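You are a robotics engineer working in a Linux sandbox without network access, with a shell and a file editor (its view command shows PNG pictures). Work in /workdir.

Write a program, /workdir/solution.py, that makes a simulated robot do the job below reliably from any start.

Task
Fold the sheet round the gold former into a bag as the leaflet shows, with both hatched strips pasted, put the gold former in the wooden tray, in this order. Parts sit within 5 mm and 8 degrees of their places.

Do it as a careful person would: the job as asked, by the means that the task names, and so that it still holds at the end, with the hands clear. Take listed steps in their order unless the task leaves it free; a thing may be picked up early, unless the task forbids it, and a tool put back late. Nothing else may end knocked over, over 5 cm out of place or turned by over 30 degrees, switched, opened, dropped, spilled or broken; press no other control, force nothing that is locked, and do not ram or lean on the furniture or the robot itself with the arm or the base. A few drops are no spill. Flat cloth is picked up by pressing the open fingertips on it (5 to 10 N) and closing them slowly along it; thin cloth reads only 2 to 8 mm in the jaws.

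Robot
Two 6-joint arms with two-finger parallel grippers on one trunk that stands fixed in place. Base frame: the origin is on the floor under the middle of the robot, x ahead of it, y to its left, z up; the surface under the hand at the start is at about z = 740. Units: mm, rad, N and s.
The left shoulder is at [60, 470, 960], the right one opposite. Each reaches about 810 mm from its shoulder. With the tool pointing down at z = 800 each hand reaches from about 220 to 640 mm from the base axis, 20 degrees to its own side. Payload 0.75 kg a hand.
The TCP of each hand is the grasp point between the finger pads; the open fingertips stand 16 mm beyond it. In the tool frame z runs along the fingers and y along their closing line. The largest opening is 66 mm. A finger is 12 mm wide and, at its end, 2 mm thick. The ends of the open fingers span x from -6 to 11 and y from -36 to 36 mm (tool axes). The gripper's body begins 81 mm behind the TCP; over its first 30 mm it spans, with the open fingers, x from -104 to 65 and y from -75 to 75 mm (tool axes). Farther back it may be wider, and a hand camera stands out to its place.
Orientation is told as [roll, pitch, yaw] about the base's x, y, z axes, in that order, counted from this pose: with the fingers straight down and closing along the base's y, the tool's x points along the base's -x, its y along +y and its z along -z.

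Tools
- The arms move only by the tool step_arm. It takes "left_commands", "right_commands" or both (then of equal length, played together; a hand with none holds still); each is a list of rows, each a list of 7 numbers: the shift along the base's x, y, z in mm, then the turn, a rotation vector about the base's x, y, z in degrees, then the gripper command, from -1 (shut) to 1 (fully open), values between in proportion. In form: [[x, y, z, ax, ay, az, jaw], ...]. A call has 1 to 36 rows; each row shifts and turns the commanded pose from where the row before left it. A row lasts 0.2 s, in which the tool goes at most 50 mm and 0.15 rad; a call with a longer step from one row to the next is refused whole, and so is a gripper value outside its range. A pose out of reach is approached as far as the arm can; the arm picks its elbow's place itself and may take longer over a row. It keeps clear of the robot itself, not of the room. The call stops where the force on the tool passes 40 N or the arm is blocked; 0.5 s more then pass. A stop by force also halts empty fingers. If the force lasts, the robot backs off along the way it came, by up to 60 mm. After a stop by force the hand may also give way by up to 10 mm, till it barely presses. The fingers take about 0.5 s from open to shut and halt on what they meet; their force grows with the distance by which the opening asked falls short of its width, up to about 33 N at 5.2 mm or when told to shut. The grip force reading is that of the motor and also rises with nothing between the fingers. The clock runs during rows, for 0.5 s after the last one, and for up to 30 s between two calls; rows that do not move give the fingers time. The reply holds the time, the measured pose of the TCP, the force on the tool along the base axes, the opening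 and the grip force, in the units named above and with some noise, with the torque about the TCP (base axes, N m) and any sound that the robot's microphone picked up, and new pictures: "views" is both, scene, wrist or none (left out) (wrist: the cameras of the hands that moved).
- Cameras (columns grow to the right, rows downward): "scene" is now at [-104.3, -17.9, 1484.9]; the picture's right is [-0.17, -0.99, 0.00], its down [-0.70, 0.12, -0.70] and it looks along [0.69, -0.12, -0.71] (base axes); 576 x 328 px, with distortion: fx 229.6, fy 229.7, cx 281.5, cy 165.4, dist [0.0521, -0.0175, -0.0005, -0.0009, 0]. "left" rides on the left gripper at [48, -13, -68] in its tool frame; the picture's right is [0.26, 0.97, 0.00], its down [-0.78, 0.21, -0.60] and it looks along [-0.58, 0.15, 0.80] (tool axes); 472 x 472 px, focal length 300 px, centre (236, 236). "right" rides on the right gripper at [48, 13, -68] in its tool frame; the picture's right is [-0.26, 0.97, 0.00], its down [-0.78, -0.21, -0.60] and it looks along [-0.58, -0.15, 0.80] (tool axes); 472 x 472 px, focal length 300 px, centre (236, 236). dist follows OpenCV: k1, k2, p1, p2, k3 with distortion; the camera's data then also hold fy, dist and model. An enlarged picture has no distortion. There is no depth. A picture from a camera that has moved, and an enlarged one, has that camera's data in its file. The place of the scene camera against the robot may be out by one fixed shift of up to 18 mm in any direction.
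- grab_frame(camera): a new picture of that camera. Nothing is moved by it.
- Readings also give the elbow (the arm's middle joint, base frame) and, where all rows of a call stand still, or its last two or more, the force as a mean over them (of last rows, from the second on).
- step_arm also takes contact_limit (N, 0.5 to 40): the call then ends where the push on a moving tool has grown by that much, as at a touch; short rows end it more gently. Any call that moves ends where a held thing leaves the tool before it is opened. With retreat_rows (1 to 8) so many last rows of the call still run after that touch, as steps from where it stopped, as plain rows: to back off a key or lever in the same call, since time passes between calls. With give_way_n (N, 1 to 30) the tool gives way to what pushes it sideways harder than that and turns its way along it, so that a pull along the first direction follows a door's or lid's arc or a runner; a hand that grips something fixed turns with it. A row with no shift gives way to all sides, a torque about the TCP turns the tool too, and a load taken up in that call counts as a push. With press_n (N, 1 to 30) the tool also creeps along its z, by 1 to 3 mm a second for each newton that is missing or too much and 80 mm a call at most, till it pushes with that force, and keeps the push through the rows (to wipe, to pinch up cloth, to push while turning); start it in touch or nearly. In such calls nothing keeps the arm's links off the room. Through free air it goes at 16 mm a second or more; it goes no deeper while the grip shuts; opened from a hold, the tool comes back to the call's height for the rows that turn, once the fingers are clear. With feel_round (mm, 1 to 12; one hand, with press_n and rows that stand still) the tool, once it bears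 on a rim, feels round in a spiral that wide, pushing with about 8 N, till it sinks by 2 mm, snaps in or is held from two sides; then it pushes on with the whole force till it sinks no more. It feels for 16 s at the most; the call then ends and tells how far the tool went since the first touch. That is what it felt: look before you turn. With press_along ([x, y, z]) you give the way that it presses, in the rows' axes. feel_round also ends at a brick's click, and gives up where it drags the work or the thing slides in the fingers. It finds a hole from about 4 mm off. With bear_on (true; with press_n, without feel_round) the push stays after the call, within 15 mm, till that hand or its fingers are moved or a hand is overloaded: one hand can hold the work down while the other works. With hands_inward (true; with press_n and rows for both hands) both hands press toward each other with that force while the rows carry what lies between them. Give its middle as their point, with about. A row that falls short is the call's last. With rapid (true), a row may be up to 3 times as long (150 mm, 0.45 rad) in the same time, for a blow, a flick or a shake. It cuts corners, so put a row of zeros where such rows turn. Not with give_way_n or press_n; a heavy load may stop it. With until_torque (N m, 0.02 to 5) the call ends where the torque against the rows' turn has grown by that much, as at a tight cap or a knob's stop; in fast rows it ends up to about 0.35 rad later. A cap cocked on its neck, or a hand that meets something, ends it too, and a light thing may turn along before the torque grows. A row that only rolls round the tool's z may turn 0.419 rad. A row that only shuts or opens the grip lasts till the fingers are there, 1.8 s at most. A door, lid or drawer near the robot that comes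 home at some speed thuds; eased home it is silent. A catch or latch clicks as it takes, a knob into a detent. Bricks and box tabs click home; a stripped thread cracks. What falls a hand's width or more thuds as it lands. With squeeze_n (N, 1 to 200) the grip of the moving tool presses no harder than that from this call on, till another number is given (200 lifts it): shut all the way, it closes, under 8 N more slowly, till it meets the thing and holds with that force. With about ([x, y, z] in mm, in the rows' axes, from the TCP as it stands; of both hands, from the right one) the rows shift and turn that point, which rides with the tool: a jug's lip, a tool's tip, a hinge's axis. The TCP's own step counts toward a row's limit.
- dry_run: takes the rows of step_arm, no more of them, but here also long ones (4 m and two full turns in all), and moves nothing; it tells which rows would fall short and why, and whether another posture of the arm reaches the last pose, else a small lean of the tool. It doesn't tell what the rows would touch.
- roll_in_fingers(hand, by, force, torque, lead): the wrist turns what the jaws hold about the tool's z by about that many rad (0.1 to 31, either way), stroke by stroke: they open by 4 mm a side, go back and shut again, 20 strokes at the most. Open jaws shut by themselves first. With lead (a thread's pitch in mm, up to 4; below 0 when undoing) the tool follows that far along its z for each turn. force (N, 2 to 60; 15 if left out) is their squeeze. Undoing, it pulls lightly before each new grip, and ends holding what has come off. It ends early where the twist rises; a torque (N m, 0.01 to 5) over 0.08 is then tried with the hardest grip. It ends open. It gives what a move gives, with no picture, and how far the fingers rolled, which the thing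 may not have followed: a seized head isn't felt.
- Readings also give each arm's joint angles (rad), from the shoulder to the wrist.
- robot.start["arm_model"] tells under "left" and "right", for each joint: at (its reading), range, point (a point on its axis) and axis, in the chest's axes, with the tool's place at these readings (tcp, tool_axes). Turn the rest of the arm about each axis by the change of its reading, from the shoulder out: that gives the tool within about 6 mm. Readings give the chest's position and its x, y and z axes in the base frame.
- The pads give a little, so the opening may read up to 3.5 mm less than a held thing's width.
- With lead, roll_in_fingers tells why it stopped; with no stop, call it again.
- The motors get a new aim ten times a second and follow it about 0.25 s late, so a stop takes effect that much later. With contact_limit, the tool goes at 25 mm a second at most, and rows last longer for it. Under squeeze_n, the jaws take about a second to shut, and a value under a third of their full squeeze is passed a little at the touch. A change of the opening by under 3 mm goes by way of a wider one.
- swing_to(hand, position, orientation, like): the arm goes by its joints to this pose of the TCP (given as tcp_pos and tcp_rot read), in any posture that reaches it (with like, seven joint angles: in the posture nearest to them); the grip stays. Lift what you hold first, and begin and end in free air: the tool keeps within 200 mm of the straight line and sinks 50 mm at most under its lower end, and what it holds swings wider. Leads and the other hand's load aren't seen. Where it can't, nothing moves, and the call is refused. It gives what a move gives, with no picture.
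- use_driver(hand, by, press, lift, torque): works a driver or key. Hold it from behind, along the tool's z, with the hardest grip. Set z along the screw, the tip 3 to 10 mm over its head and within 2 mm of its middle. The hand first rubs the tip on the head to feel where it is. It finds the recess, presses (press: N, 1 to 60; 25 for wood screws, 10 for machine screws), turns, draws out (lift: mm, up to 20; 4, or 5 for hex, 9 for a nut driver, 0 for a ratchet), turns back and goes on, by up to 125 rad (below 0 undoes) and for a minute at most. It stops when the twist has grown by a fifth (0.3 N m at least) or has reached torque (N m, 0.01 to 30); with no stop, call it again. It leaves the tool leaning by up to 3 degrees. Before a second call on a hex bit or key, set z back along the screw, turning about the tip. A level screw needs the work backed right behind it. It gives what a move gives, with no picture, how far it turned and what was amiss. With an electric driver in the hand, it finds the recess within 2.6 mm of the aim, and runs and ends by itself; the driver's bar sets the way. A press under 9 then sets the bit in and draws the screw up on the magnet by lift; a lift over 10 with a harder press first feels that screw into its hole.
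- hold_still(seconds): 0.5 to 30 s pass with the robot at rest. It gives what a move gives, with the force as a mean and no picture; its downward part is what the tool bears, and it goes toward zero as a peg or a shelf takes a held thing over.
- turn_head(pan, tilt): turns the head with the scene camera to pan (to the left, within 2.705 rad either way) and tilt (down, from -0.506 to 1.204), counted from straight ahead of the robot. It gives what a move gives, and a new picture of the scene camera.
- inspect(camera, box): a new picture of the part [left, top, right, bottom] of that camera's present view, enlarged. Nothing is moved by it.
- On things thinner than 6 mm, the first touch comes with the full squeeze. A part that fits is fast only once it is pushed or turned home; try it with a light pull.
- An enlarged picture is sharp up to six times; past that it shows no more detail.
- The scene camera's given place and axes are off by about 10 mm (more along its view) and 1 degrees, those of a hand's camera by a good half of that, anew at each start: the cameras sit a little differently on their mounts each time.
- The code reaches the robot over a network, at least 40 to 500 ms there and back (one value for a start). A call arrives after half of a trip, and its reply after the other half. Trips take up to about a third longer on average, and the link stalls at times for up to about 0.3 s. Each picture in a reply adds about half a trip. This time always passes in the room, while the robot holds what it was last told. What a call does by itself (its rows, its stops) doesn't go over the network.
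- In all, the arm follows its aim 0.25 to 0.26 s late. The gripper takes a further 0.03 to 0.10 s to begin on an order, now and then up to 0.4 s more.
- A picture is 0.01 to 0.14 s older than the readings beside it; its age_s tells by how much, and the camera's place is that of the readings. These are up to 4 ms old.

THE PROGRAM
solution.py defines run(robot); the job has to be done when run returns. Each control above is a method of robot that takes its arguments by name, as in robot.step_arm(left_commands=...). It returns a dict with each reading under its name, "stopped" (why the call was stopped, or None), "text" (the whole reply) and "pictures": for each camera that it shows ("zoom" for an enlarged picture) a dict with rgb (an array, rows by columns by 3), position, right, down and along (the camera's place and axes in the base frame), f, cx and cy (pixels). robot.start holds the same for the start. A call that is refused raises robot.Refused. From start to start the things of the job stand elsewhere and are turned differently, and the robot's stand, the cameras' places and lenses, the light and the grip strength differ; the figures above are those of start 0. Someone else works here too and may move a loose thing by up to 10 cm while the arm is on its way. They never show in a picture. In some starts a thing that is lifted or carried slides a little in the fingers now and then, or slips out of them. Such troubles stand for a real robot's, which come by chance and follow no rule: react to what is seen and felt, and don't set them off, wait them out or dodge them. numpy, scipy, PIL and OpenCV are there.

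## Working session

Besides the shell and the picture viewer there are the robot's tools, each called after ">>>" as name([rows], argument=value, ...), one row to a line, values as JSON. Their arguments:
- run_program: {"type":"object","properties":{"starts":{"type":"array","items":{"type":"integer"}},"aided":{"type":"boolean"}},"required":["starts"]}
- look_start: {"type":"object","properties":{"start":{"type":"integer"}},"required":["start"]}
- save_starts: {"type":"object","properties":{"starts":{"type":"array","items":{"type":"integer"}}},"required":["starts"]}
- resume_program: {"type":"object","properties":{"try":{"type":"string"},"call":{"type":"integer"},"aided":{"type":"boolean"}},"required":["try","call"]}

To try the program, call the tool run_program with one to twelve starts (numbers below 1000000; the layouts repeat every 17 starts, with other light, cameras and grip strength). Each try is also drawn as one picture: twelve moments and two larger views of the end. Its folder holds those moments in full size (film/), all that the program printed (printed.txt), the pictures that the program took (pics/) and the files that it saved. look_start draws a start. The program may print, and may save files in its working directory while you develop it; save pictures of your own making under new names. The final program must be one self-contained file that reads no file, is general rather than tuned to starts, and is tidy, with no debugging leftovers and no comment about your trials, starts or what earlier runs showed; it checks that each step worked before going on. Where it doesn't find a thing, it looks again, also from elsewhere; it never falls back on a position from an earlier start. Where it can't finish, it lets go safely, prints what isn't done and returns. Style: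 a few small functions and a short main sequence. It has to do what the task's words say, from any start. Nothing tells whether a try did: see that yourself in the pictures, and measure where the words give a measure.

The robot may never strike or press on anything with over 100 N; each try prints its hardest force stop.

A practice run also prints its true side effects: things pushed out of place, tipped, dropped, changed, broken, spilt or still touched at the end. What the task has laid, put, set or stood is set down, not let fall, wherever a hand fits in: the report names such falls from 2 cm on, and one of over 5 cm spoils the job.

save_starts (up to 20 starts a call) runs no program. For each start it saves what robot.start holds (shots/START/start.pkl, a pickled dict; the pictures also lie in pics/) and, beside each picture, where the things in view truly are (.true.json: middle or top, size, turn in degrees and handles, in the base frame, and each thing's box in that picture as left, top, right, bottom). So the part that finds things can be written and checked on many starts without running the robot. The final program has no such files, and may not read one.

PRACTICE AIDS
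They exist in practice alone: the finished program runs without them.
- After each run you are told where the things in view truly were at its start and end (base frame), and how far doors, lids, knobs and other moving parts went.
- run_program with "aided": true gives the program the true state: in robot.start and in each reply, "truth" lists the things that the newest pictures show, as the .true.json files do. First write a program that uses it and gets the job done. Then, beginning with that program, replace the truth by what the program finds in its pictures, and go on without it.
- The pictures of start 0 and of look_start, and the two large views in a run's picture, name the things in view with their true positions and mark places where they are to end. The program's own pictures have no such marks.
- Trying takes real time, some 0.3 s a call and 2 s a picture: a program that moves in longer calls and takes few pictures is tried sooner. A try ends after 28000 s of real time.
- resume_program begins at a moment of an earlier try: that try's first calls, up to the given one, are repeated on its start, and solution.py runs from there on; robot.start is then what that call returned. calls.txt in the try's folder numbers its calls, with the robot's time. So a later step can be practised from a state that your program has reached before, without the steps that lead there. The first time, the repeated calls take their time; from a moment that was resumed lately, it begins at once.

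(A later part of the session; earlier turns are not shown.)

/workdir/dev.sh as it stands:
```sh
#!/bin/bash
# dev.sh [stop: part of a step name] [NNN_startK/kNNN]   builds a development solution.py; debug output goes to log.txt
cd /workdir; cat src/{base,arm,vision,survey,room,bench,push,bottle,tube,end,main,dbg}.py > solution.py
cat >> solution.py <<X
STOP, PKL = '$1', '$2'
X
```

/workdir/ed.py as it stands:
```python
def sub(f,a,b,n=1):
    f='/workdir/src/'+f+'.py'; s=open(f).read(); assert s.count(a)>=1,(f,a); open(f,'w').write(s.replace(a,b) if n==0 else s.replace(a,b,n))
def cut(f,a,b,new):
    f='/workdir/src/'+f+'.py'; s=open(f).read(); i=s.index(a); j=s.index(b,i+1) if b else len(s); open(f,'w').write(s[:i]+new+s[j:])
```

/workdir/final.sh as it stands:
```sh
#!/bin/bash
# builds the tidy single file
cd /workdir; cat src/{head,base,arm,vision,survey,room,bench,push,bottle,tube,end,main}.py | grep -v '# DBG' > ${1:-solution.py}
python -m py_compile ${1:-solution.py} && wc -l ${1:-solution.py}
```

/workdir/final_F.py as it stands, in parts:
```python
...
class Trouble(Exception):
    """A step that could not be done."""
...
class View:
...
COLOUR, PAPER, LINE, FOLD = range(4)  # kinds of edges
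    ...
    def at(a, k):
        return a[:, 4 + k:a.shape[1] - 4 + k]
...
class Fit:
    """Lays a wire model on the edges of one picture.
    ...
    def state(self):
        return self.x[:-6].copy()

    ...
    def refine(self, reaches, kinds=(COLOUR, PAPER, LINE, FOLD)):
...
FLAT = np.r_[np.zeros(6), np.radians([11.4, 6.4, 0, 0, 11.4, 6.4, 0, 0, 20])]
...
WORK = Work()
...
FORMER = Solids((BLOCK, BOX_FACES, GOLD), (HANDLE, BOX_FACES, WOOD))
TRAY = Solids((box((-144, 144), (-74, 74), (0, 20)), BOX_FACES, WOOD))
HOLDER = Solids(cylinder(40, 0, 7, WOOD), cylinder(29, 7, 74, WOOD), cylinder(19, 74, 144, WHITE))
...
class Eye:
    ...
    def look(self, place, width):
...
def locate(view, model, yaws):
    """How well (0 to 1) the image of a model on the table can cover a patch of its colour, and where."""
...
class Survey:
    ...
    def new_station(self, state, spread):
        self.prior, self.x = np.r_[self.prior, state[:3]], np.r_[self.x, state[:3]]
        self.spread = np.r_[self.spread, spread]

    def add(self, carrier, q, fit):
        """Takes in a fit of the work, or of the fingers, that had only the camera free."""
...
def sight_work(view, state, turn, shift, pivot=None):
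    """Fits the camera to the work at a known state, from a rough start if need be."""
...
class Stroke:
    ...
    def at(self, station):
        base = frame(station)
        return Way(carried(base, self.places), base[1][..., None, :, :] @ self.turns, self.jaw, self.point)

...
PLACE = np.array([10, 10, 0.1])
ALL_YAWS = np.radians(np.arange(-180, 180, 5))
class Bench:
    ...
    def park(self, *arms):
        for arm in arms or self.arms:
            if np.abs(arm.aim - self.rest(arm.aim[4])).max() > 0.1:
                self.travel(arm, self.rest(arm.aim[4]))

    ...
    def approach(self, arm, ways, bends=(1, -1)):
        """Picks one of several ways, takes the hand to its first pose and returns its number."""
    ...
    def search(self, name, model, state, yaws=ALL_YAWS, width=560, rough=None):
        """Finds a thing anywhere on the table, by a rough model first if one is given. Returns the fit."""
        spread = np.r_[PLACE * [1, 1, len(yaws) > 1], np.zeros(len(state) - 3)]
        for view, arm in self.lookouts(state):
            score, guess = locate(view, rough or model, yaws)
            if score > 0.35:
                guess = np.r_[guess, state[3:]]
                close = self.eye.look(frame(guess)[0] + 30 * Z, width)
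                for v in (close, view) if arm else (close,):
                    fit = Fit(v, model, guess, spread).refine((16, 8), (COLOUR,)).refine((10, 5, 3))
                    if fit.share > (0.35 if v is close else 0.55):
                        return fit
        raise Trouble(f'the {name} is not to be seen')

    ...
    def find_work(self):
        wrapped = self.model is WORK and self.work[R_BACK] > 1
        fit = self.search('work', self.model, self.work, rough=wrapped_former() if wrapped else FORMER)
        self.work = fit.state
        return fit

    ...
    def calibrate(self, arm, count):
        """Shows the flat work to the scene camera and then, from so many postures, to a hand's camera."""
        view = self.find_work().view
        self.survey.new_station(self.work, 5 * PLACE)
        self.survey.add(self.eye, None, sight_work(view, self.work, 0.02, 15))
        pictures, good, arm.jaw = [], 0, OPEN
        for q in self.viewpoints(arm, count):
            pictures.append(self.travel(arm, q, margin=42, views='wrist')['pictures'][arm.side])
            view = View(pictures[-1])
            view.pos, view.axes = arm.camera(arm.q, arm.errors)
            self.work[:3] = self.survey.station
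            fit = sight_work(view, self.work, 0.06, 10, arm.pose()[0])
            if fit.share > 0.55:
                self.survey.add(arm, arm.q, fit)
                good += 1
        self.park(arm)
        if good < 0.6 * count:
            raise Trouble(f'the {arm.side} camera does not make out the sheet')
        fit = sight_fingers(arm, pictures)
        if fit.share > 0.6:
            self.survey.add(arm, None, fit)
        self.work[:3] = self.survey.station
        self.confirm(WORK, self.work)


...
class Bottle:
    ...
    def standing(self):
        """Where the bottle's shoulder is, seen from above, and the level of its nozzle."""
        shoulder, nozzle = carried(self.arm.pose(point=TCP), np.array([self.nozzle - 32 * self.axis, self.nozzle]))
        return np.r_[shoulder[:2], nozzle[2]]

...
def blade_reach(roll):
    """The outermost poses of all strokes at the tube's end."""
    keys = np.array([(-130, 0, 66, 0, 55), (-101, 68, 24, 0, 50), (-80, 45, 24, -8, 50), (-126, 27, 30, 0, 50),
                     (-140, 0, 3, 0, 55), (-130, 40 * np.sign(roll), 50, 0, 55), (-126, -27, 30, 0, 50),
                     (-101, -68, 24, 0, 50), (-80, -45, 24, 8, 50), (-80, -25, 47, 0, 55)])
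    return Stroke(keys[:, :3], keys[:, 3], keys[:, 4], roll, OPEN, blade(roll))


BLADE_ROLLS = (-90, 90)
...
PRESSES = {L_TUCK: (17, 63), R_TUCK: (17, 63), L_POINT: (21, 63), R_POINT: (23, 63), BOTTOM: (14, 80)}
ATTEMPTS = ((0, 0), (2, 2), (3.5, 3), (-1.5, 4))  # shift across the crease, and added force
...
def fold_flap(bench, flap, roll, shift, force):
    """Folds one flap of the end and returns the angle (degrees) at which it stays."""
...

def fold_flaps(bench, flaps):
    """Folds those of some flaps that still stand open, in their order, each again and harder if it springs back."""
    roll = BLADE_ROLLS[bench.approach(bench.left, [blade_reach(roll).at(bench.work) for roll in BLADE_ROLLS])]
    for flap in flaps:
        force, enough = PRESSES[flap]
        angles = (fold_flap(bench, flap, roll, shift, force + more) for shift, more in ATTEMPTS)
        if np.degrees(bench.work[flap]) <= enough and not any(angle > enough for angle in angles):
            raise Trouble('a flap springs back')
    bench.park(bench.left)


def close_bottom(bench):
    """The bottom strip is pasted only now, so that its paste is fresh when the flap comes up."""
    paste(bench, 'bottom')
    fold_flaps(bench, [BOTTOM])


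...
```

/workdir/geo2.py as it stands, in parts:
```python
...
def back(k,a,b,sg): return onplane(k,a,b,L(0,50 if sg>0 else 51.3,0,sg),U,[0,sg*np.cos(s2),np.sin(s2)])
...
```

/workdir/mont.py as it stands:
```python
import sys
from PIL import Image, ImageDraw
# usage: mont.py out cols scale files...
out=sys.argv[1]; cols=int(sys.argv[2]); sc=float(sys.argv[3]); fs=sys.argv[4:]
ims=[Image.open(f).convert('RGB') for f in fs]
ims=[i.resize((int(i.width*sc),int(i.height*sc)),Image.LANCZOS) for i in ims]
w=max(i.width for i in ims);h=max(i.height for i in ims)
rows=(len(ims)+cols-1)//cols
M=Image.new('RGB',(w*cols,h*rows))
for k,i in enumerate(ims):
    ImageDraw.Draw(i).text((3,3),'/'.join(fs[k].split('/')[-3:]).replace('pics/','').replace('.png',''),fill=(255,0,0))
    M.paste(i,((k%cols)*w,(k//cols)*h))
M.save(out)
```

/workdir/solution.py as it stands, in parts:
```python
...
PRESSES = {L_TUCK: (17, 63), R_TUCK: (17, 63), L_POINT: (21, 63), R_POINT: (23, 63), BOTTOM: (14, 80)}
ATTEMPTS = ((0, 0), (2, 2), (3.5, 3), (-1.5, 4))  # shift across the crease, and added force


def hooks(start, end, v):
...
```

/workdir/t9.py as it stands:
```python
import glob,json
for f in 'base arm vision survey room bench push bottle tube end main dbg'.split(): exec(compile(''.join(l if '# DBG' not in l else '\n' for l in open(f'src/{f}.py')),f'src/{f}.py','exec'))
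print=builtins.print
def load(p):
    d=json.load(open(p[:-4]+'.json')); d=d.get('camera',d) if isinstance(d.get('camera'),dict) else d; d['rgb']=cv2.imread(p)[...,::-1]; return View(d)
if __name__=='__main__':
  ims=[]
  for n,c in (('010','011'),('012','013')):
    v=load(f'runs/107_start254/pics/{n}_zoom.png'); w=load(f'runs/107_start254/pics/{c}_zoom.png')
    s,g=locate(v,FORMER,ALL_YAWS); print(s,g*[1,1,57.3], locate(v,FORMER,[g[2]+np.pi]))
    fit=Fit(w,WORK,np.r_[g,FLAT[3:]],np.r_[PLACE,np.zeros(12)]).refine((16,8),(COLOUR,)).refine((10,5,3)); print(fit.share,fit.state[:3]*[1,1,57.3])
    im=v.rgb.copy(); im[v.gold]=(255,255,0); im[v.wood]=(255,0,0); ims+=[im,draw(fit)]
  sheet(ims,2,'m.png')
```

View /workdir/m.png

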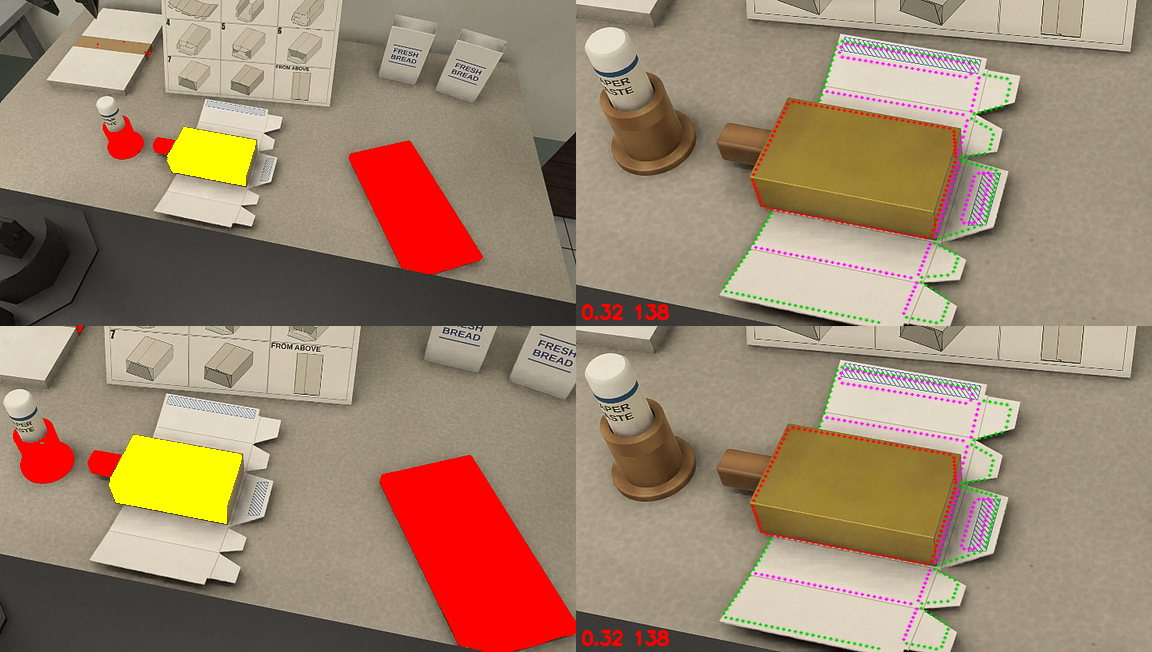

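View /workdir/m2.png

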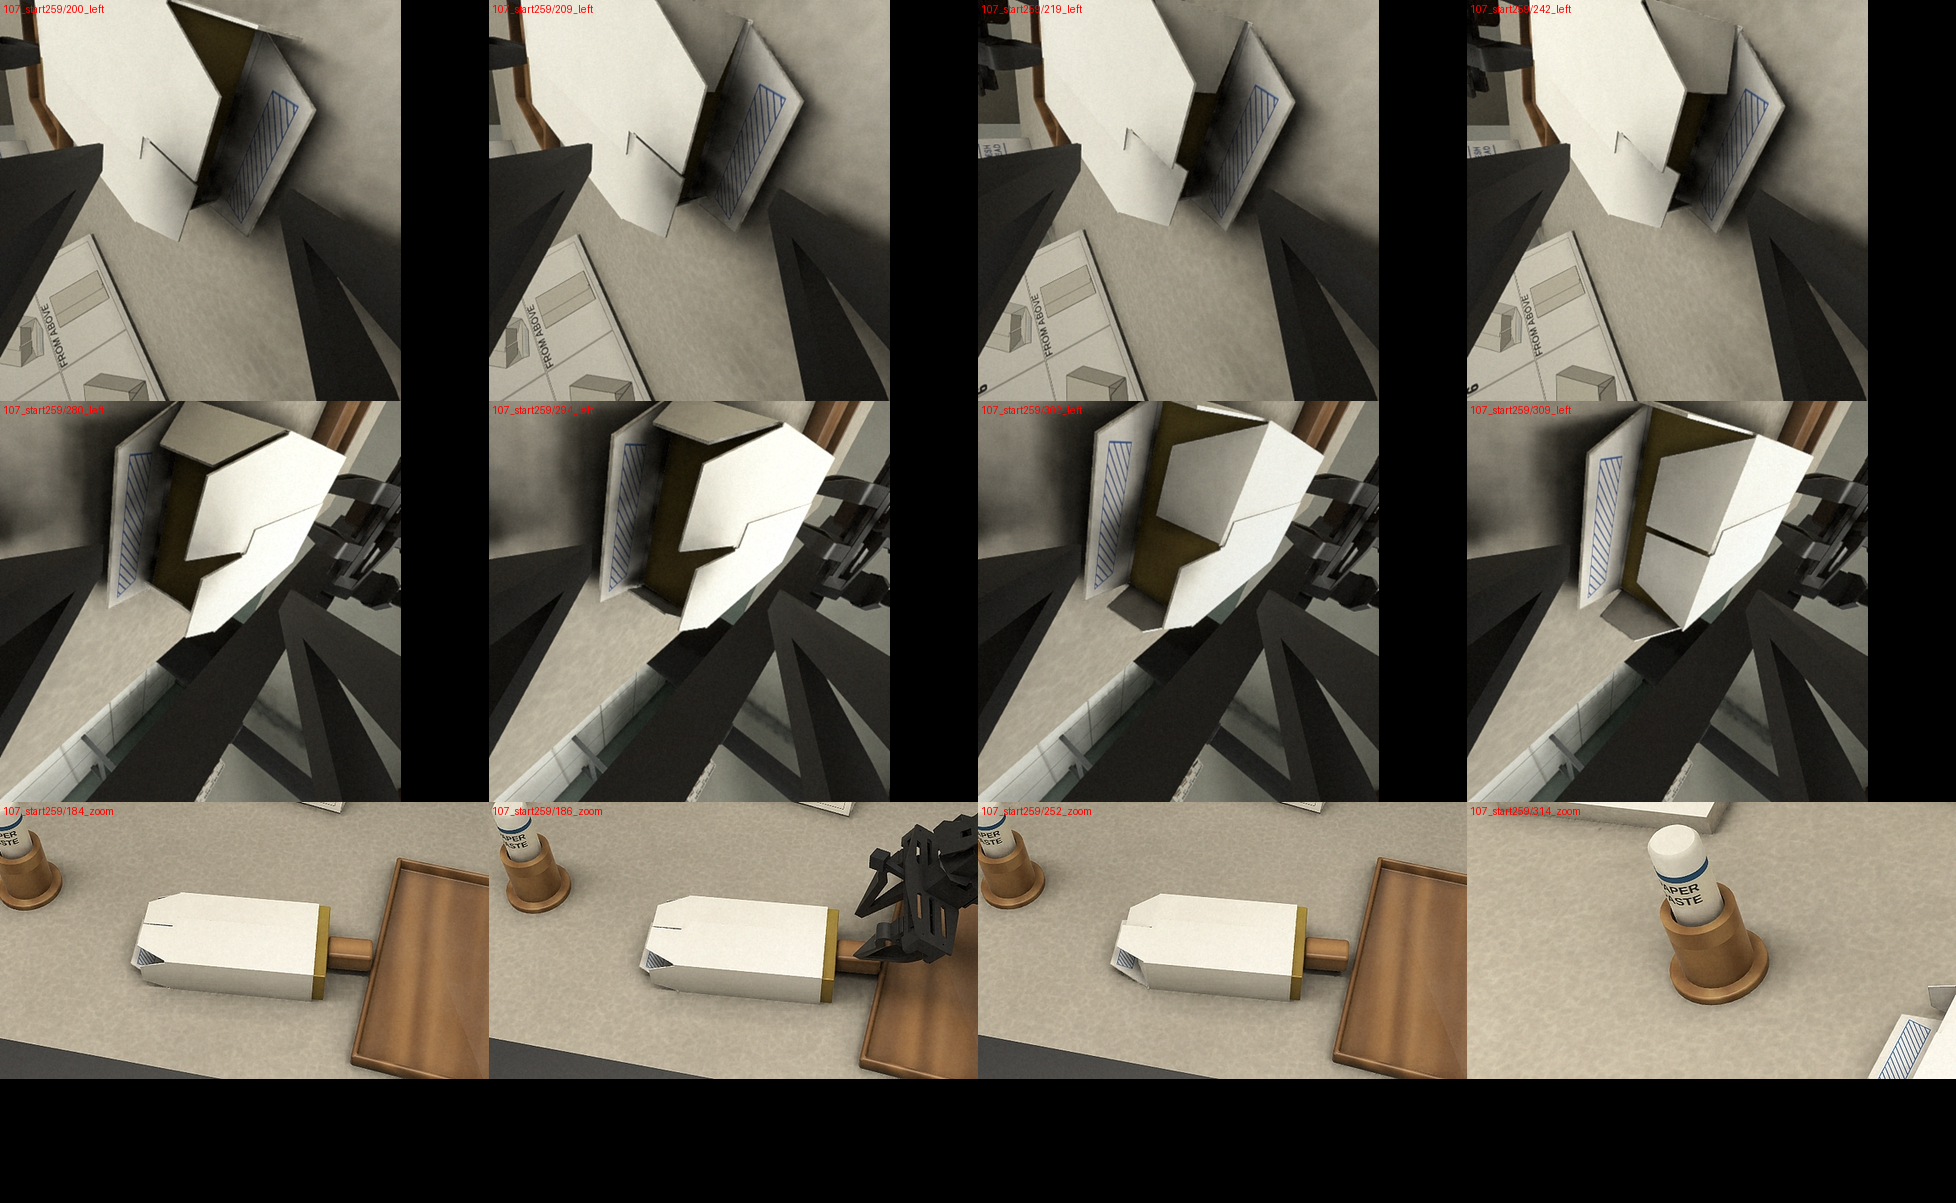

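```bash
cd /workdir && cat > e.py <<'X'
from ed import *
sub('bench', """        spread = np.r_[PLACE * [1, 1, len(yaws) > 1], np.zeros(len(state) - 3)]
""", """        spread = np.r_[PLACE * [1, 1, len(yaws) > 1], np.zeros(len(state) - 3)]
        shift = 0 if self.eye.errors.any() else 15  # the cameras' places are uncertain until they have been gauged
""")
sub('bench', "fit = Fit(v, model, guess, spread).refine(", "fit = Fit(v, model, guess, spread, 0, shift).refine(")
sub('bench', """        view = self.find_work().view
        self.survey.new_station(self.work, 5 * PLACE)
        self.survey.add(self.eye, None, sight_work(view, self.work, 0.02, 15))
""", """        self.survey.new_station(self.find_work().state, 5 * PLACE)
        self.survey.add(self.eye, None, sight_work(self.eye.look(self.at(0, 0, 30), 560), self.work, 0.02, 15))
""")
X
cat ed.py; python e.py; cat > t8.py <<'X'
from t9 import *
for r,n,c in (('254','010','011'),('259','008','009')):
    v=load(f'runs/107_start{r}/pics/{n}_zoom.png'); w=load(f'runs/107_start{r}/pics/{c}_zoom.png')
    s,g=locate(v,FORMER,ALL_YAWS)
    fit=Fit(w,WORK,np.r_[g,FLAT[3:]],np.r_[PLACE,np.zeros(12)],0,15).refine((16,8),(COLOUR,)).refine((10,5,3)); print(fit.share,fit.state[:3]*[1,1,57.3],fit.x[-3:])
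    f=sight_work(w,fit.state,.02,15); print(f.share,f.x[-6:]*([57.3]*3+[1]*3))
for r in range(251,263):
  o=[]
  for n,c,M,yaws in (('004','005',HOLDER,[0]),('006','007',TRAY,ALL_YAWS[18:54])):
    v=load(f'runs/107_start{r}/pics/{n}_zoom.png'); w=load(f'runs/107_start{r}/pics/{c}_zoom.png')
    s,g=locate(v,M,yaws)
    for sh in (0,15):
        fit=Fit(w,M,g,PLACE*[1,1,len(yaws)>1],0,sh).refine((16,8),(COLOUR,)).refine((10,5,3)); o.append(f'{fit.share:.2f} {fit.state[:2].round()}')
  print(r,*o)
X
python t8.py; grep -h "^seen" runs/09[5-9]*/log.txt runs/08[34]*/log.txt | awk '{print $2,$8,$9,$10,$11}' | paste -sd'|' | fold -w 200; ./dev.sh folding ''
```

```text
def sub(f,a,b,n=1):
    f='/workdir/src/'+f+'.py'; s=open(f).read(); assert s.count(a)>=1,(f,a); open(f,'w').write(s.replace(a,b) if n==0 else s.replace(a,b,n))
def cut(f,a,b,new):
    f='/workdir/src/'+f+'.py'; s=open(f).read(); i=s.index(a); j=s.index(b,i+1) if b else len(s); open(f,'w').write(s[:i]+new+s[j:])
0.9421686746987952 [374.9 250.9  89.1] [ 14.4   8.4 -31.6]
0.927360774818402 [ -0.5   0.4   0.   18.   13.3 -24.1]
0.9402298850574713 [341.1 159.2  -3.7] [ 2.9  0.7 -4.2]
0.9448275862068966 [ 0.4 -0.4  0.1 -0.8 -4.8 -9. ]
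251 0.65 [385. 548.] 0.64 [382. 544.] 0.51 [417. -28.] 1.00 [408. -27.]
252 0.63 [384. 503.] 0.65 [381. 499.] 0.97 [ 436. -126.] 0.98 [ 434. -127.]
253 0.63 [445. 376.] 0.63 [444. 373.] 0.97 [ 507. -241.] 0.96 [ 506. -243.]
254 0.32 [387. 485.] 0.62 [381. 480.] 0.00 [ 354. -180.] 0.00 [ 354. -180.]
255 0.52 [432. 440.] 0.51 [430. 441.] 0.78 [ 478. -188.] 1.00 [ 474. -188.]
256 0.62 [446. 453.] 0.62 [442. 449.] 1.00 [ 448. -102.] 0.98 [ 446. -104.]
257 0.56 [498. 336.] 0.59 [494. 332.] 0.84 [ 568. -297.] 1.00 [ 560. -295.]
258 0.64 [473. 344.] 0.63 [471. 342.] 1.00 [ 430. -204.] 1.00 [ 430. -206.]
259 0.63 [421. 425.] 0.63 [419. 422.] 0.69 [395. -91.] 0.86 [389. -93.]
260 0.64 [386. 424.] 0.64 [384. 421.] 0.98 [ 392. -209.] 0.98 [ 391. -210.]
261 0.61 [327. 501.] 0.62 [324. 497.] 0.92 [ 375. -121.] 0.97 [ 370. -121.]
262 0.63 [513. 437.] 0.63 [510. 433.] 0.81 [ 572. -177.] 0.93 [ 565. -178.]
78 76 0 0 0|78 76 78 0 0|72 83 72 77 0|78 80 84 70 77|90 89 89 90 90|60 74 0 0 0|78 78 0 0 0|72 78 74 0 0|72 83 64 76 0|72 79 82 68 74|90 89 89 90 90|78 79 0 0 0|72 77 75 0 0|78 84 72 78 0|78 77 84 65
 78|90 89 89 90 90|78 80 0 0 0|78 78 84 0 0|78 85 78 80 0|78 82 85 75 80|90 89 89 90 90|78 76 0 0 0|78 79 84 0 0|78 85 75 79 0|78 81 84 73 78|90 89 89 90 90|78 76 0 1 0|78 72 80 1 0|78 84 75 78 0|78 8
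2 83 74 76|90 89 89 89 89|78 80 0 0 0|84 75 83 0 0|78 84 76 78 0|72 81 84 72 78|90 89 89 90 90|78 78 0 0 0|78 74 75 0 0|78 84 75 77 0|72 81 83 72 75|90 90 90 91 91|84 74 0 0 0|78 74 82 0 0|78 83 74 77
 0|72 81 83 72 77|90 89 89 90 90|84 76 0 0 0|72 75 80 0 0|78 85 75 79 0|72 83 84 75 78|90 89 89 90 90|72 79 0 0 0|84 74 83 0 0|72 84 76 78 0|72 82 83 73 77|90 89 89 90 90|78 80 0 0 0|84 77 84 0 0|24 6
5 65 25 0|24 65 64 26 0|72 84 67 78 0|24 79 64 68 22|24 79 66 69 22|78 79 85 69 80|90 89 89 89 88|78 79 0 0 0|72 74 76 0 0|78 84 75 79 0|72 82 84 74 78|90 89 89 90 90|84 80 0 0 0|78 75 83 0 0|78 84 76
 78 0|78 81 84 72 78|90 89 89 90 90|84 79 0 0 0|78 74 82 0 0|78 84 76 78 0|72 82 83 74 76|90 89 89 89 89|78 81 0 0 0|78 76 84 0 0|78 85 75 80 0|78 82 84 74 78|90 89 89 90 90|78 81 0 0 0|78 72 82 0 0|7
8 85 75 79 0|78 82 84 72 78|90 89 89 90 90|84 80 0 0 0|78 76 82 0 0|78 84 75 80 0|72 82 83 75 76|90 89 89 89 89
```

>>> run_program(starts=[259,254], aided=true)

```text
start 259: the program ran to its end; ended at 526 s after 226 calls; force stops 0; side effects: none; picture: runs/108_start259/film.png
truly, at the start (base frame, mm): white scored sheet middle [348.0, 166.0, 740.0], turned -94.0 degrees; gold former middle [381.0, 163.0, 765.0], turned -94.0 degrees; tray top [399.0, -83.0, 745.0], turned -95.0 degrees; paste bottle middle [430.0, 430.0, 821.0], turned -90.0 degrees; white scored sheet left back flap middle [357.0, 293.0, 760.0], turned to 6.4 degrees (shut 90.0, open 0.0); white scored sheet right back flap middle [340.0, 36.0, 760.0], turned to 6.4 degrees (shut 90.0, open 0.0); white scored sheet left point flap middle [261.0, 298.0, 759.0], turned to -0.0 degrees (shut 90.0, open 0.0); white scored sheet right point flap middle [243.0, 45.0, 759.0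], turned to -0.0 degrees (shut 90.0, open 0.0); white scored sheet left side flap middle [354.0, 240.0, 745.0], turned to 11.4 degrees (shut 90.0, open 0.0); white scored sheet left tuck flap middle [261.0, 246.0, 745.0], turned to -0.0 degrees (shut 90.0, open 0.0); white scored sheet right tuck flap middle [251.0, 97.0, 746.0], turned to -0.0 degrees (shut 90.0, open 0.0); white scored sheet right side flap middle [344.0, 90.0, 746.0], turned to 11.4 degrees (shut 90.0, open 0.0); wooden tray middle [399.0, -83.0, 750.0], turned -95.0 degrees; white scored sheet bottom flap middle [245.0, 173.0, 748.0], turned to 19.9 degrees (shut 90.0, open 0.0)
truly, at the end (base frame, mm): white scored sheet middle [337.0, 146.0, 740.0], turned 177.0 degrees; gold former middle [335.0, 113.0, 765.0], turned 177.0 degrees; tray top [399.0, -83.0, 745.0], turned -95.0 degrees; paste bottle middle [430.0, 429.0, 821.0], turned -90.0 degrees; white scored sheet left point flap middle [362.0, 230.0, 775.0], turned to 72.0 degrees (shut 90.0, open 0.0); white scored sheet right point flap middle [320.0, 231.0, 776.0], turned to 77.6 degrees (shut 90.0, open 0.0); white scored sheet left tuck flap middle [377.0, 225.0, 765.0], turned to 80.9 degrees (shut 90.0, open 0.0); white scored sheet bottom flap middle [342.0, 249.0, 748.0], turned to 19.8 degrees (shut 90.0, open 0.0); white scored sheet right tuck flap middle [305.0, 228.0, 766.0], turned to 83.8 degrees (shut 90.0, open 0.0)
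truly, parts that move: white scored sheet left back flap turns from 90 (shut) to 0 (open) degrees: 6.4 at the start, 6.4 to 89.3 on the way, 89.3 at the end; white scored sheet right back flap turns from 90 (shut) to 0 (open) degrees: 6.4 at the start, 5.1 to 90.9 on the way, 90.7 at the end; white scored sheet left point flap turns from 90 (shut) to 0 (open) degrees: -0 at the start, -0 to 90.6 on the way, 72 at the end; white scored sheet right point flap turns from 90 (shut) to 0 (open) degrees: -0 at the start, -0 to 90.5 on the way, 77.6 at the end; white scored sheet left side flap turns from 90 (shut) to 0 (open) degrees: 11.4 at the start, 11.4 to 91.7 on the way, 91.5 at the end; white scored sheet left tuck flap turns from 90 (shut) to 0 (open) degrees: -0 at the start, -0 to 89.8 on the way, 80.9 at the end; white scored sheet right tuck flap turns from 90 (shut) to 0 (open) degrees: -0 at the start, -0 to 89.8 on the way, 83.8 at the end; white scored sheet right side flap turns from 90 (shut) to 0 (open) degrees: 11.4 at the start, 9.7 to 90.2 on the way, 90.2 at the end

start 254: the program ran to its end; ended at 752 s after 323 calls; force stops 0; side effects: none; picture: runs/108_start254/film.png
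truly, at the start (base frame, mm): white scored sheet middle [377.0, 256.0, 740.0], turned -1.0 degrees; gold former middle [377.0, 290.0, 765.0], turned -1.0 degrees; tray top [358.0, -157.0, 745.0], turned -63.0 degrees; paste bottle middle [380.0, 480.0, 821.0], turned -90.0 degrees; white scored sheet left side flap middle [303.0, 258.0, 745.0], turned to 11.4 degrees (shut 90.0, open 0.0); white scored sheet left back flap middle [249.0, 259.0, 760.0], turned to 6.4 degrees (shut 90.0, open 0.0); white scored sheet right side flap middle [452.0, 257.0, 746.0], turned to 11.4 degrees (shut 90.0, open 0.0); white scored sheet right back flap middle [506.0, 256.0, 760.0], turned to 6.4 degrees (shut 90.0, open 0.0); white scored sheet bottom flap middle [376.0, 154.0, 748.0], turned to 19.9 degrees (shut 90.0, open 0.0); white scored sheet left tuck flap middle [302.0, 165.0, 745.0], turned to -0.0 degrees (shut 90.0, open 0.0); white scored sheet left point flap middle [250.0, 162.0, 759.0], turned to -0.0 degrees (shut 90.0, open 0.0); wooden tray middle [358.0, -157.0, 750.0], turned -63.0 degrees; white scored sheet right tuck flap middle [451.0, 163.0, 746.0], turned to -0.0 degrees (shut 90.0, open 0.0); white scored sheet right point flap middle [504.0, 159.0, 759.0], turned to -0.0 degrees (shut 90.0, open 0.0); leaflet middle [675.0, 254.0, 873.0], turned -85.0 degrees
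truly, at the end (base frame, mm): white scored sheet middle [375.0, 117.0, 740.0], turned -163.0 degrees; gold former middle [385.0, 86.0, 765.0], turned -163.0 degrees; tray top [358.0, -157.0, 745.0], turned -63.0 degrees; paste bottle middle [381.0, 481.0, 821.0], turned -89.0 degrees; white scored sheet left point flap middle [371.0, 205.0, 775.0], turned to 71.3 degrees (shut 90.0, open 0.0); white scored sheet left tuck flap middle [387.0, 205.0, 765.0], turned to 80.7 degrees (shut 90.0, open 0.0); white scored sheet right point flap middle [331.0, 192.0, 776.0], turned to 74.8 degrees (shut 90.0, open 0.0); white scored sheet bottom flap middle [346.0, 215.0, 748.0], turned to 19.7 degrees (shut 90.0, open 0.0); white scored sheet right tuck flap middle [317.0, 184.0, 766.0], turned to 82.3 degrees (shut 90.0, open 0.0); leaflet middle [675.0, 254.0, 873.0], turned -85.0 degrees
truly, parts that move: white scored sheet left side flap turns from 90 (shut) to 0 (open) degrees: 11.4 at the start, 11.4 to 91.6 on the way, 90.6 at the end; white scored sheet left back flap turns from 90 (shut) to 0 (open) degrees: 6.4 at the start, 6.4 to 90.2 on the way, 89.8 at the end; white scored sheet right side flap turns from 90 (shut) to 0 (open) degrees: 11.4 at the start, 8.2 to 91.4 on the way, 91.1 at the end; white scored sheet right back flap turns from 90 (shut) to 0 (open) degrees: 6.4 at the start, 5 to 89.8 on the way, 89.5 at the end; white scored sheet bottom flap turns from 90 (shut) to 0 (open) degrees: 19.9 at the start, 19.7 to 19.9 on the way, 19.7 at the end; white scored sheet left tuck flap turns from 90 (shut) to 0 (open) degrees: -0 at the start, -0 to 89.9 on the way, 80.7 at the end; white scored sheet left point flap turns from 90 (shut) to 0 (open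) degrees: -0 at the start, -0 to 90.6 on the way, 71.3 at the end; white scored sheet right tuck flap turns from 90 (shut) to 0 (open) degrees: -0 at the start, -0 to 89.9 on the way, 82.3 at the end
```

```bash
cd /workdir && cp final_E.py solution.py; head -24 runs/108_start254/log.txt | cut -c1-420; grep -A40 "== hold_tube" runs/108_start254/log.txt | grep -v scan | cut -c1-200;  head -16 runs/108_start259/log.txt | cut -c1-420; grep -B3 -A60 "== hold_tube" runs/108_start259/log.txt | cut -c1-200
```

```text
   search holder 0.97 [384.5 483.2   0. ] fit 0.62 60 [380.1 479.4   0. ]
   search tray 0.94 [ 356.9 -180.4   25. ] fit 0.99 113 [ 352.6 -177.6   26.6]
== look_round t=5 11 6 11 6 0 0 0 0 20 | sheet [377. 256.   0.] 89 t0 | former [343.3 290.    0. ] 89 t0   (8)
   search work 0.93 [381.6 254.6  90. ] fit 0.92 381 [375.1 250.9  89.1]
0.66 [-11.6 -19.2   4.5] 0.9 [ -1.2   5.6 -11.1] 0.76 [ -5.6 -11.7   0.1]    lacks [27.2 40.4 13.9 11.4 11.4] 42
0.83 [-2.1 -3.   0.7] 0.78 [-0.4  0.2  0.8] 0.8 [ 1.3 -1.3  3.2] 0.87 [-0.1 -1.3  1.6]    lacks [ 6.8 34.2  2.2  2.3  2.3] 42
0.78 [-0.9 -0.   0.1] 0.8 [-2.4 -1.5  1. ] fingers 0.87
   confirm 0.92 371 [-0.   0.1  0. ]
   search work 0.9 [373.7 253.8  90. ] fit 0.91 355 [374.5 250.7  88.8]
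0.77 [-3.9 -5.8  1.8] 0.78 [ 0.1 -1.4  0. ] 0.86 [1.9 0.4 1.7] 0.84 [-1.4 -0.2  0.8] 0.83 [ 0.4 -1.  -0.6] 0.69 [ 1.4 -0.7  0.1] 0.84 [-0.8 -0.2  0.3] fingers 0.8
   confirm 0.91 366 [ 0.3  0.1 -0. ]
== gauging arms and cameras t=134 11 6 11 6 0 0 0 0 20 | sheet [ 3.5 -1.2  0. ] -0 t0 | former [ 3.8 -0.7  0. ] -0 t0   (40)
   search holder 0.93 [378.3 474.8   0. ] fit 0.63 60 [380.  477.1   0. ]
   search tray 0.94 [ 356.4 -162.5   25. ] fit 0.97 107 [ 354.4 -161.2   27. ]
   search work 0.9 [375.3 255.5  90. ] fit 0.92 359 [376.  252.7  89.2]
   stations 20.0 14 76 [-63.5]
   plan 8 [391.6 144.4  -0.8] [87.3  1.   3.   1. ]
   confirm 0.93 356 [0. 0. 0.]
   pushed by left to [364.5 253.4  83.2]
   tray amiss 4.6672267338747314e-05
   search work 0.89 [364.8 256.8  85. ] fit 0.89 351 [365.5 253.4  83.4]
   stations 20.0 13.6 80 [-53.5]
   plan 7 [390.7 156.5  -6.6] [75.4  0.   0.   6. ]
   confirm 0.89 354 [0. 0. 0.]
== hold_tube t=605 90 90 91 89 0 0 0 0 20 | sheet [-2.9  1.8  0. ] 0 t0 | former [-3.1  2.7  0. ] 0 t0   (251)
   tip [-80.   45.8  22.9] end z [-0.4 -0.4] F [-21.2  -5.8   7.1] [17.6 -9.2  2.4] 0 17
seen 42 t=630 90 90 91 89 76 0 0 0 20 | sheet [-2.6  2.5  0. ] 0 t0 | former [-4.   2.8  0. ] 0 t0   (263)
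   tip [-79.   48.   25.6] end z [-1.1 -0.3] F [-19.9  -5.4   4.6] [17.1 -3.6  1.7] 2 19
seen 42 t=647 90 90 91 89 80 0 0 0 20 | sheet [-1.7  3.5  0. ] -0 t0 | former [-3.2  4.   0. ] -0 t0   (271)
   tip [-78.8  50.1  24.2] end z [-0.2 -0.2] F [-19.1  -5.9   5.2] [13.6 -4.  -0.5] 3.5 20
seen 30 t=666 90 90 91 89 80 0 0 0 20 | sheet [-2.5  3.1  1. ] -0 t0 | former [-2.9  3.4  0. ] -0 t0   (280)
   tip [-78.9  44.3  25.4] end z [-0.  -0.5] F [-21.7  -4.3   3.9] [17.7 -5.9  1.9] -1.5 21
seen 78 t=684 90 90 91 89 82 0 0 0 20 | sheet [-2.5  3.8  1. ] -0 t0 | former [-3.   3.9  0. ] -0 t0   (289)
   tip [-79.2 -48.1  22.4] end z [-0.6 -0.2] F [-21.   -7.2   6.2] [13.   2.3  0.1] 0 17
seen 72 t=704 90 90 91 89 73 74 0 0 20 | sheet [-1.8  2.   1. ] 0 t0 | former [-2.   2.9  0. ] 0 t0   (299)
   tip [-79.7  25.9  45.3] end z [-0.7 -0.7] F [-20.8  -6.5   5.1] [12.   4.  -0.6] 0 21
seen 78 t=717 90 90 91 89 84 74 78 0 20 | sheet [-1.3  2.3  1. ] 0 t0 | former [-2.7  2.4  1. ] 0 t1   (307)
   tip [-79.5 -24.7  48.9] end z [-1.6 -0.8] F [-23.3  -8.5   5.5] [19.5 -5.9 -0.5] 0 23
seen 72 t=732 90 90 91 89 81 82 71 75 20 | sheet [-2.4  2.3  2. ] 1 t1 | former [-2.6  3.1  1. ] 1 t1   (316)
== folding tucks and points t=739 90 90 91 90 81 82 71 75 20 | sheet [-1.5  2.   2. ] 1 t1 | former [-1.6  2.8  1. ] 1 t1   (318)
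   search holder 0.9 [418.8 421.1   0. ] fit 0.62 61 [419.3 422.1   0. ]
   search tray 0.97 [392.6 -94.   -5. ] fit 0.85 101 [388.8 -92.4  -4.7]
== look_round t=5 11 6 11 6 0 0 0 0 20 | sheet [348. 166.   0.] -4 t0 | former [347.3 163.    0. ] -4 t0   (8)
   search work 0.85 [342.7 159.3  -5. ] fit 0.96 415 [341.3 159.1  -3.7]
0.97 [-2.6  4.2 -9.5] 0.95 [-0.  -2.   0.3] 0.76 [ 0.1 -0.   0.9] 0.94 [-2.8  3.3 -0.2] 0.79 [-0.2  0.5 -1. ] 0.84 [-0.1  0.3 -0.9] 0.77 [ 1.  -2.7  1.2] 0.84 [-1.   0.2 -0.5] 0.79 [ 0.2  0.3 -0.6] fingers 0.85
   confirm 0.94 403 [ 0.  0. -0.]
   search work 0.88 [346.  164.1  -5. ] fit 0.95 405 [343.7 162.   -4. ]
0.69 [-12.7   4.4   2.3] 0.92 [ 1.  -4.2 -0.9] 0.67 [ 1.2 -0.9 -1.3] 0.89 [ 0.  -0.9  0.2] 0.78 [0.7 0.6 2.7] 0.72 [-2.3 -0.4  2.1] 0.73 [-2.3 -1.  -1.9] fingers 0.82
   confirm 0.95 404 [-0.  -0.2 -0. ]
== gauging arms and cameras t=130 11 6 11 6 0 0 0 0 20 | sheet [ 1.  -0.3  0. ] -1 t0 | former [ 0.4 -1.3  0. ] -1 t0   (39)
   search holder 0.92 [425.  428.6   0. ] fit 0.64 63 [427.1 431.2   0. ]
   search tray 0.98 [400.  -83.8  -5. ] fit 1.0 103 [400.6 -83.5  -4.4]
   search work 0.87 [349.5 168.5  -5. ] fit 0.95 404 [347.  166.2  -3.5]
   stations 9.190096405396142 6.190096405396142 6 [2.6]
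   plan 1 [347.6 176.2  -3.5] [0. 0. 1. 1.]
   confirm 0.94 364 [ 0.  -0.1 -0. ]
   search work 0.79 [340.6 145.8 -95. ] fit 0.69 149 [337.1 148.3 -92.8]
   stations 2.4802411148699264 -2.1197588851300737 23 [1.6]
   confirm 0.72 150 [-0.  -0.1  0. ]
== hold_tube t=434 92 89 90 91 0 0 0 0 20 | sheet [0.2 1.2 0. ] -0 t0 | former [ 0.6 -0.1  0. ] -0 t0   (182)
   tip [-78.2  46.4  23. ] end z [1.1 0.4] F [-14.1  -3.   -1.1] [17.6 -5.2  0.8] 0 17
   scan 8 [-7 -5 -7 -6 -9 -6 -6 -6 -5 -4 -3 -2 -2 -1  0]
seen 84 t=456 92 89 90 91 74 0 0 0 20 | sheet [1.7 2.2 0. ] -1 t0 | former [1.1 0.8 0. ] -1 t0   (192)
   tip [-79.  -46.9  24.2] end z [1.4 1. ] F [-15.8  -5.4  -0.1] [18.9 -3.   1.3] 0 17
   scan 12 [-128 -120 -102  -78  -66  -42  -20   -8   -3   -3   -2   -4   -3    0   -2]
seen 78 t=475 92 89 90 91 70 83 0 0 20 | sheet [ 1.5 -0.4  1. ] 1 t0 | former [ 0.8 -0.9  1. ] 1 t0   (201)
   tip [-79.4  27.4  48.6] end z [1.9 1.3] F [-16.8  -3.7   1. ] [24.4 -5.6 -0.3] 0 21
   scan 9 [-33 -29 -30 -27 -25 -27 -25 -21 -17 -14  -9 -12  -8   0 -14]
seen 78 t=492 92 89 90 91 84 75 78 0 20 | sheet [2.  0.5 1. ] -0 t0 | former [1.4 0.1 1. ] -0 t0   (211)
   tip [-79.7 -27.1  47.9] end z [2.  1.5] F [-18.7  -3.2   0.3] [18.9 -2.  -0.7] 0 23
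   scan 13 [-44 -34 -22 -16 -22 -23 -19 -16 -15 -14 -13  -9   0  -1 -16]
seen 72 t=506 92 89 90 91 81 84 72 78 20 | sheet [2.3 0.3 1. ] -0 t0 | former [ 0.7 -0.2  0. ] -0 t0   (219)
== folding tucks and points t=512 92 89 90 91 81 84 72 78 20 | sheet [2.3 0.3 1. ] -0 t0 | former [ 0.7 -0.2  0. ] -0 t0   (221)
```

```bash
cd /workdir && cat > e.py <<'X'
from ed import *
cut('end', 'def fold_flaps(', 'def close_bottom(', '''def set_flap(bench, flap, roll):
    """Folds a flap, again and harder if it springs back."""
    force, enough = PRESSES[flap]
    for shift, more in ATTEMPTS:
        if fold_flap(bench, flap, roll, shift, force + more) > enough:
            return
        if flap == R_TUCK:
            bench.work[L_TUCK] = np.radians(enough - 1)  # a tube that slides up the former opens both tucks
    raise Trouble('a flap springs back')


def fold_flaps(bench, flaps):
    """Folds those of some flaps that still stand open, in their order."""
    roll = BLADE_ROLLS[bench.approach(bench.left, [blade_reach(roll).at(bench.work) for roll in BLADE_ROLLS])]
    while standing := [flap for flap in flaps if np.degrees(bench.work[flap]) <= PRESSES[flap][1]]:
        set_flap(bench, standing[0], roll)
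    bench.park(bench.left)


''')
X
python e.py && ./final.sh; python unused.py solution.py; awk 'length>120' solution.py; cp solution.py final_G.py; cp -r src src_108; diff final_F.py solution.py; grep -A12 "== hold_tube" runs/108_start254/log.txt | grep scan; timeout 50 python sim.py 4; python mont.py m.png 4 0.8 runs/108_start254/v*flap8.jpg
```

```text
2027 solution.py
def run 2020
undefined []
1051a1052
>         shift = 0 if self.eye.errors.any() else 15  # the cameras' places are uncertain until they have been gauged
1058c1059
<                     fit = Fit(v, model, guess, spread).refine((16, 8), (COLOUR,)).refine((10, 5, 3))
---
>                     fit = Fit(v, model, guess, spread, 0, shift).refine((16, 8), (COLOUR,)).refine((10, 5, 3))
1115,1117c1116,1117
<         view = self.find_work().view
<         self.survey.new_station(self.work, 5 * PLACE)
<         self.survey.add(self.eye, None, sight_work(view, self.work, 0.02, 15))
---
>         self.survey.new_station(self.find_work().state, 5 * PLACE)
>         self.survey.add(self.eye, None, sight_work(self.eye.look(self.at(0, 0, 30), 560), self.work, 0.02, 15))
1748a1749,1759
> def set_flap(bench, flap, roll):
>     """Folds a flap, again and harder if it springs back."""
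>     force, enough = PRESSES[flap]
>     for shift, more in ATTEMPTS:
>         if fold_flap(bench, flap, roll, shift, force + more) > enough:
>             return
>         if flap == R_TUCK:
>             bench.work[L_TUCK] = np.radians(enough - 1)  # a tube that slides up the former opens both tucks
>     raise Trouble('a flap springs back')
> 
> 
1750c1761
<     """Folds those of some flaps that still stand open, in their order, each again and harder if it springs back."""
---
>     """Folds those of some flaps that still stand open, in their order."""
1752,1756c1763,1764
<     for flap in flaps:
<         force, enough = PRESSES[flap]
<         angles = (fold_flap(bench, flap, roll, shift, force + more) for shift, more in ATTEMPTS)
<         if np.degrees(bench.work[flap]) <= enough and not any(angle > enough for angle in angles):
<             raise Trouble('a flap springs back')
---
>     while standing := [flap for flap in flaps if np.degrees(bench.work[flap]) <= PRESSES[flap][1]]:
>         set_flap(bench, standing[0], roll)
   scan 8 [-10  -8  -2  -7  -5  -4  -3   0  -4  -4  -3  -3  -3  -3  -4]
   scan 8 [-9 -6 -1 -6 -5 -3 -4  0 -3 -3 -3 -3 -3 -3 -3]
   scan 8 [-5 -4 -1 -4 -4  0 -1 -1  0  0 -2 -2 -1 -1 -1]
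   scan 8 [-6 -4 -1 -2 -4 -2 -1 -3 -1 -1 -1 -1 -1  0  0]
4 4 ok sp[349 193   5]pp[384 175 -74][386 159 -74]m6.5 gap -6 left:close_bottom/fold_flaps/set_flap/fold_flap/follow/move 488s
```

View /workdir/m.png

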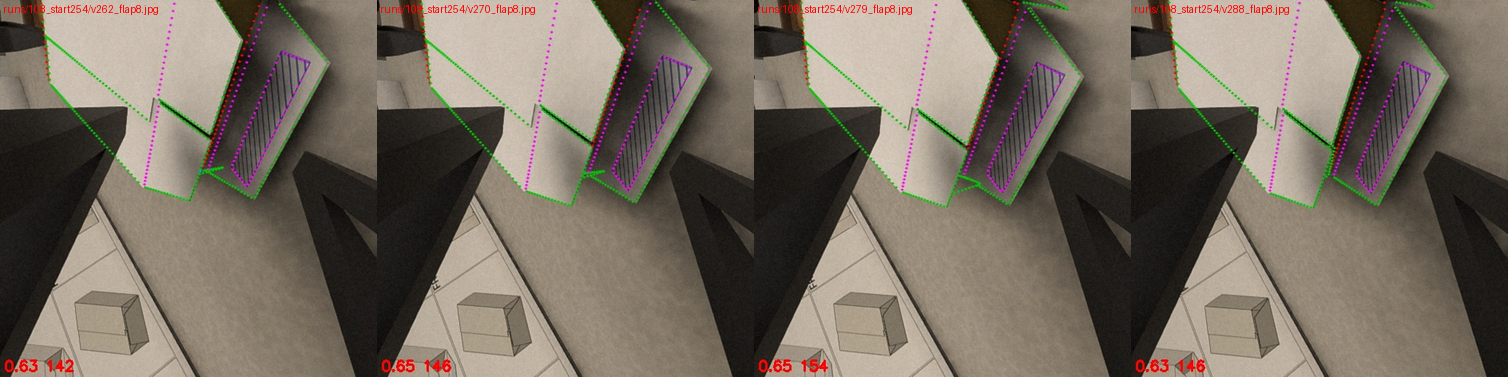

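```bash
cd /workdir && cat > e.py <<'X'
from ed import *
cut('end', 'def set_flap(', 'def fold_flaps(', '''def set_flap(bench, flap, roll, harder=0):
    """Folds a flap, again and harder if it springs back."""
    force, enough = PRESSES[flap]
    for shift, more in ATTEMPTS:
        if fold_flap(bench, flap, roll, shift, force + max(more, harder)) > enough:
            return
        for tuck in LOOSE_TUCKS.get(flap, ()):
            set_flap(bench, tuck, roll, harder=5)
    raise Trouble('a flap springs back')


''')
sub('end', "# shift across the crease, and added force\n", """# shift across the crease, and added force
LOOSE_TUCKS = {L_POINT: (R_TUCK, L_TUCK), R_POINT: (R_TUCK,)}  # a point that stays up may rest on these, or open them
""")
X
python e.py && ./final.sh; python unused.py solution.py; awk 'length>120' solution.py; cp solution.py final_G.py; rm -rf src_108; cp -r src src_108; timeout 50 python sim.py 4; grep -c DBG solution.py; tail -12 solution.py
```

```text
2028 solution.py
def run 2021
undefined []
4 4 ok sp[349 193   5]pp[384 175 -74][386 159 -74]m6.5 gap -6 left:close_bottom/fold_flaps/set_flap/fold_flap/follow/move 488s
0
                       'taking the bag off the former': push_bag_off}),
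          (fetch_former, {'putting the former in the tray': put_former_in_tray}))


def run(robot):
    bench = Bench(robot)
    for k, (prepare, steps) in enumerate(STAGES):
        undone = carry_out(bench, prepare, steps)
        if undone:
            print('Not done:', ', '.join(undone + [name for _, later in STAGES[k + 1:] for name in later]))
            return
    print('The bag is folded and pasted, and the former lies in the tray.')
```

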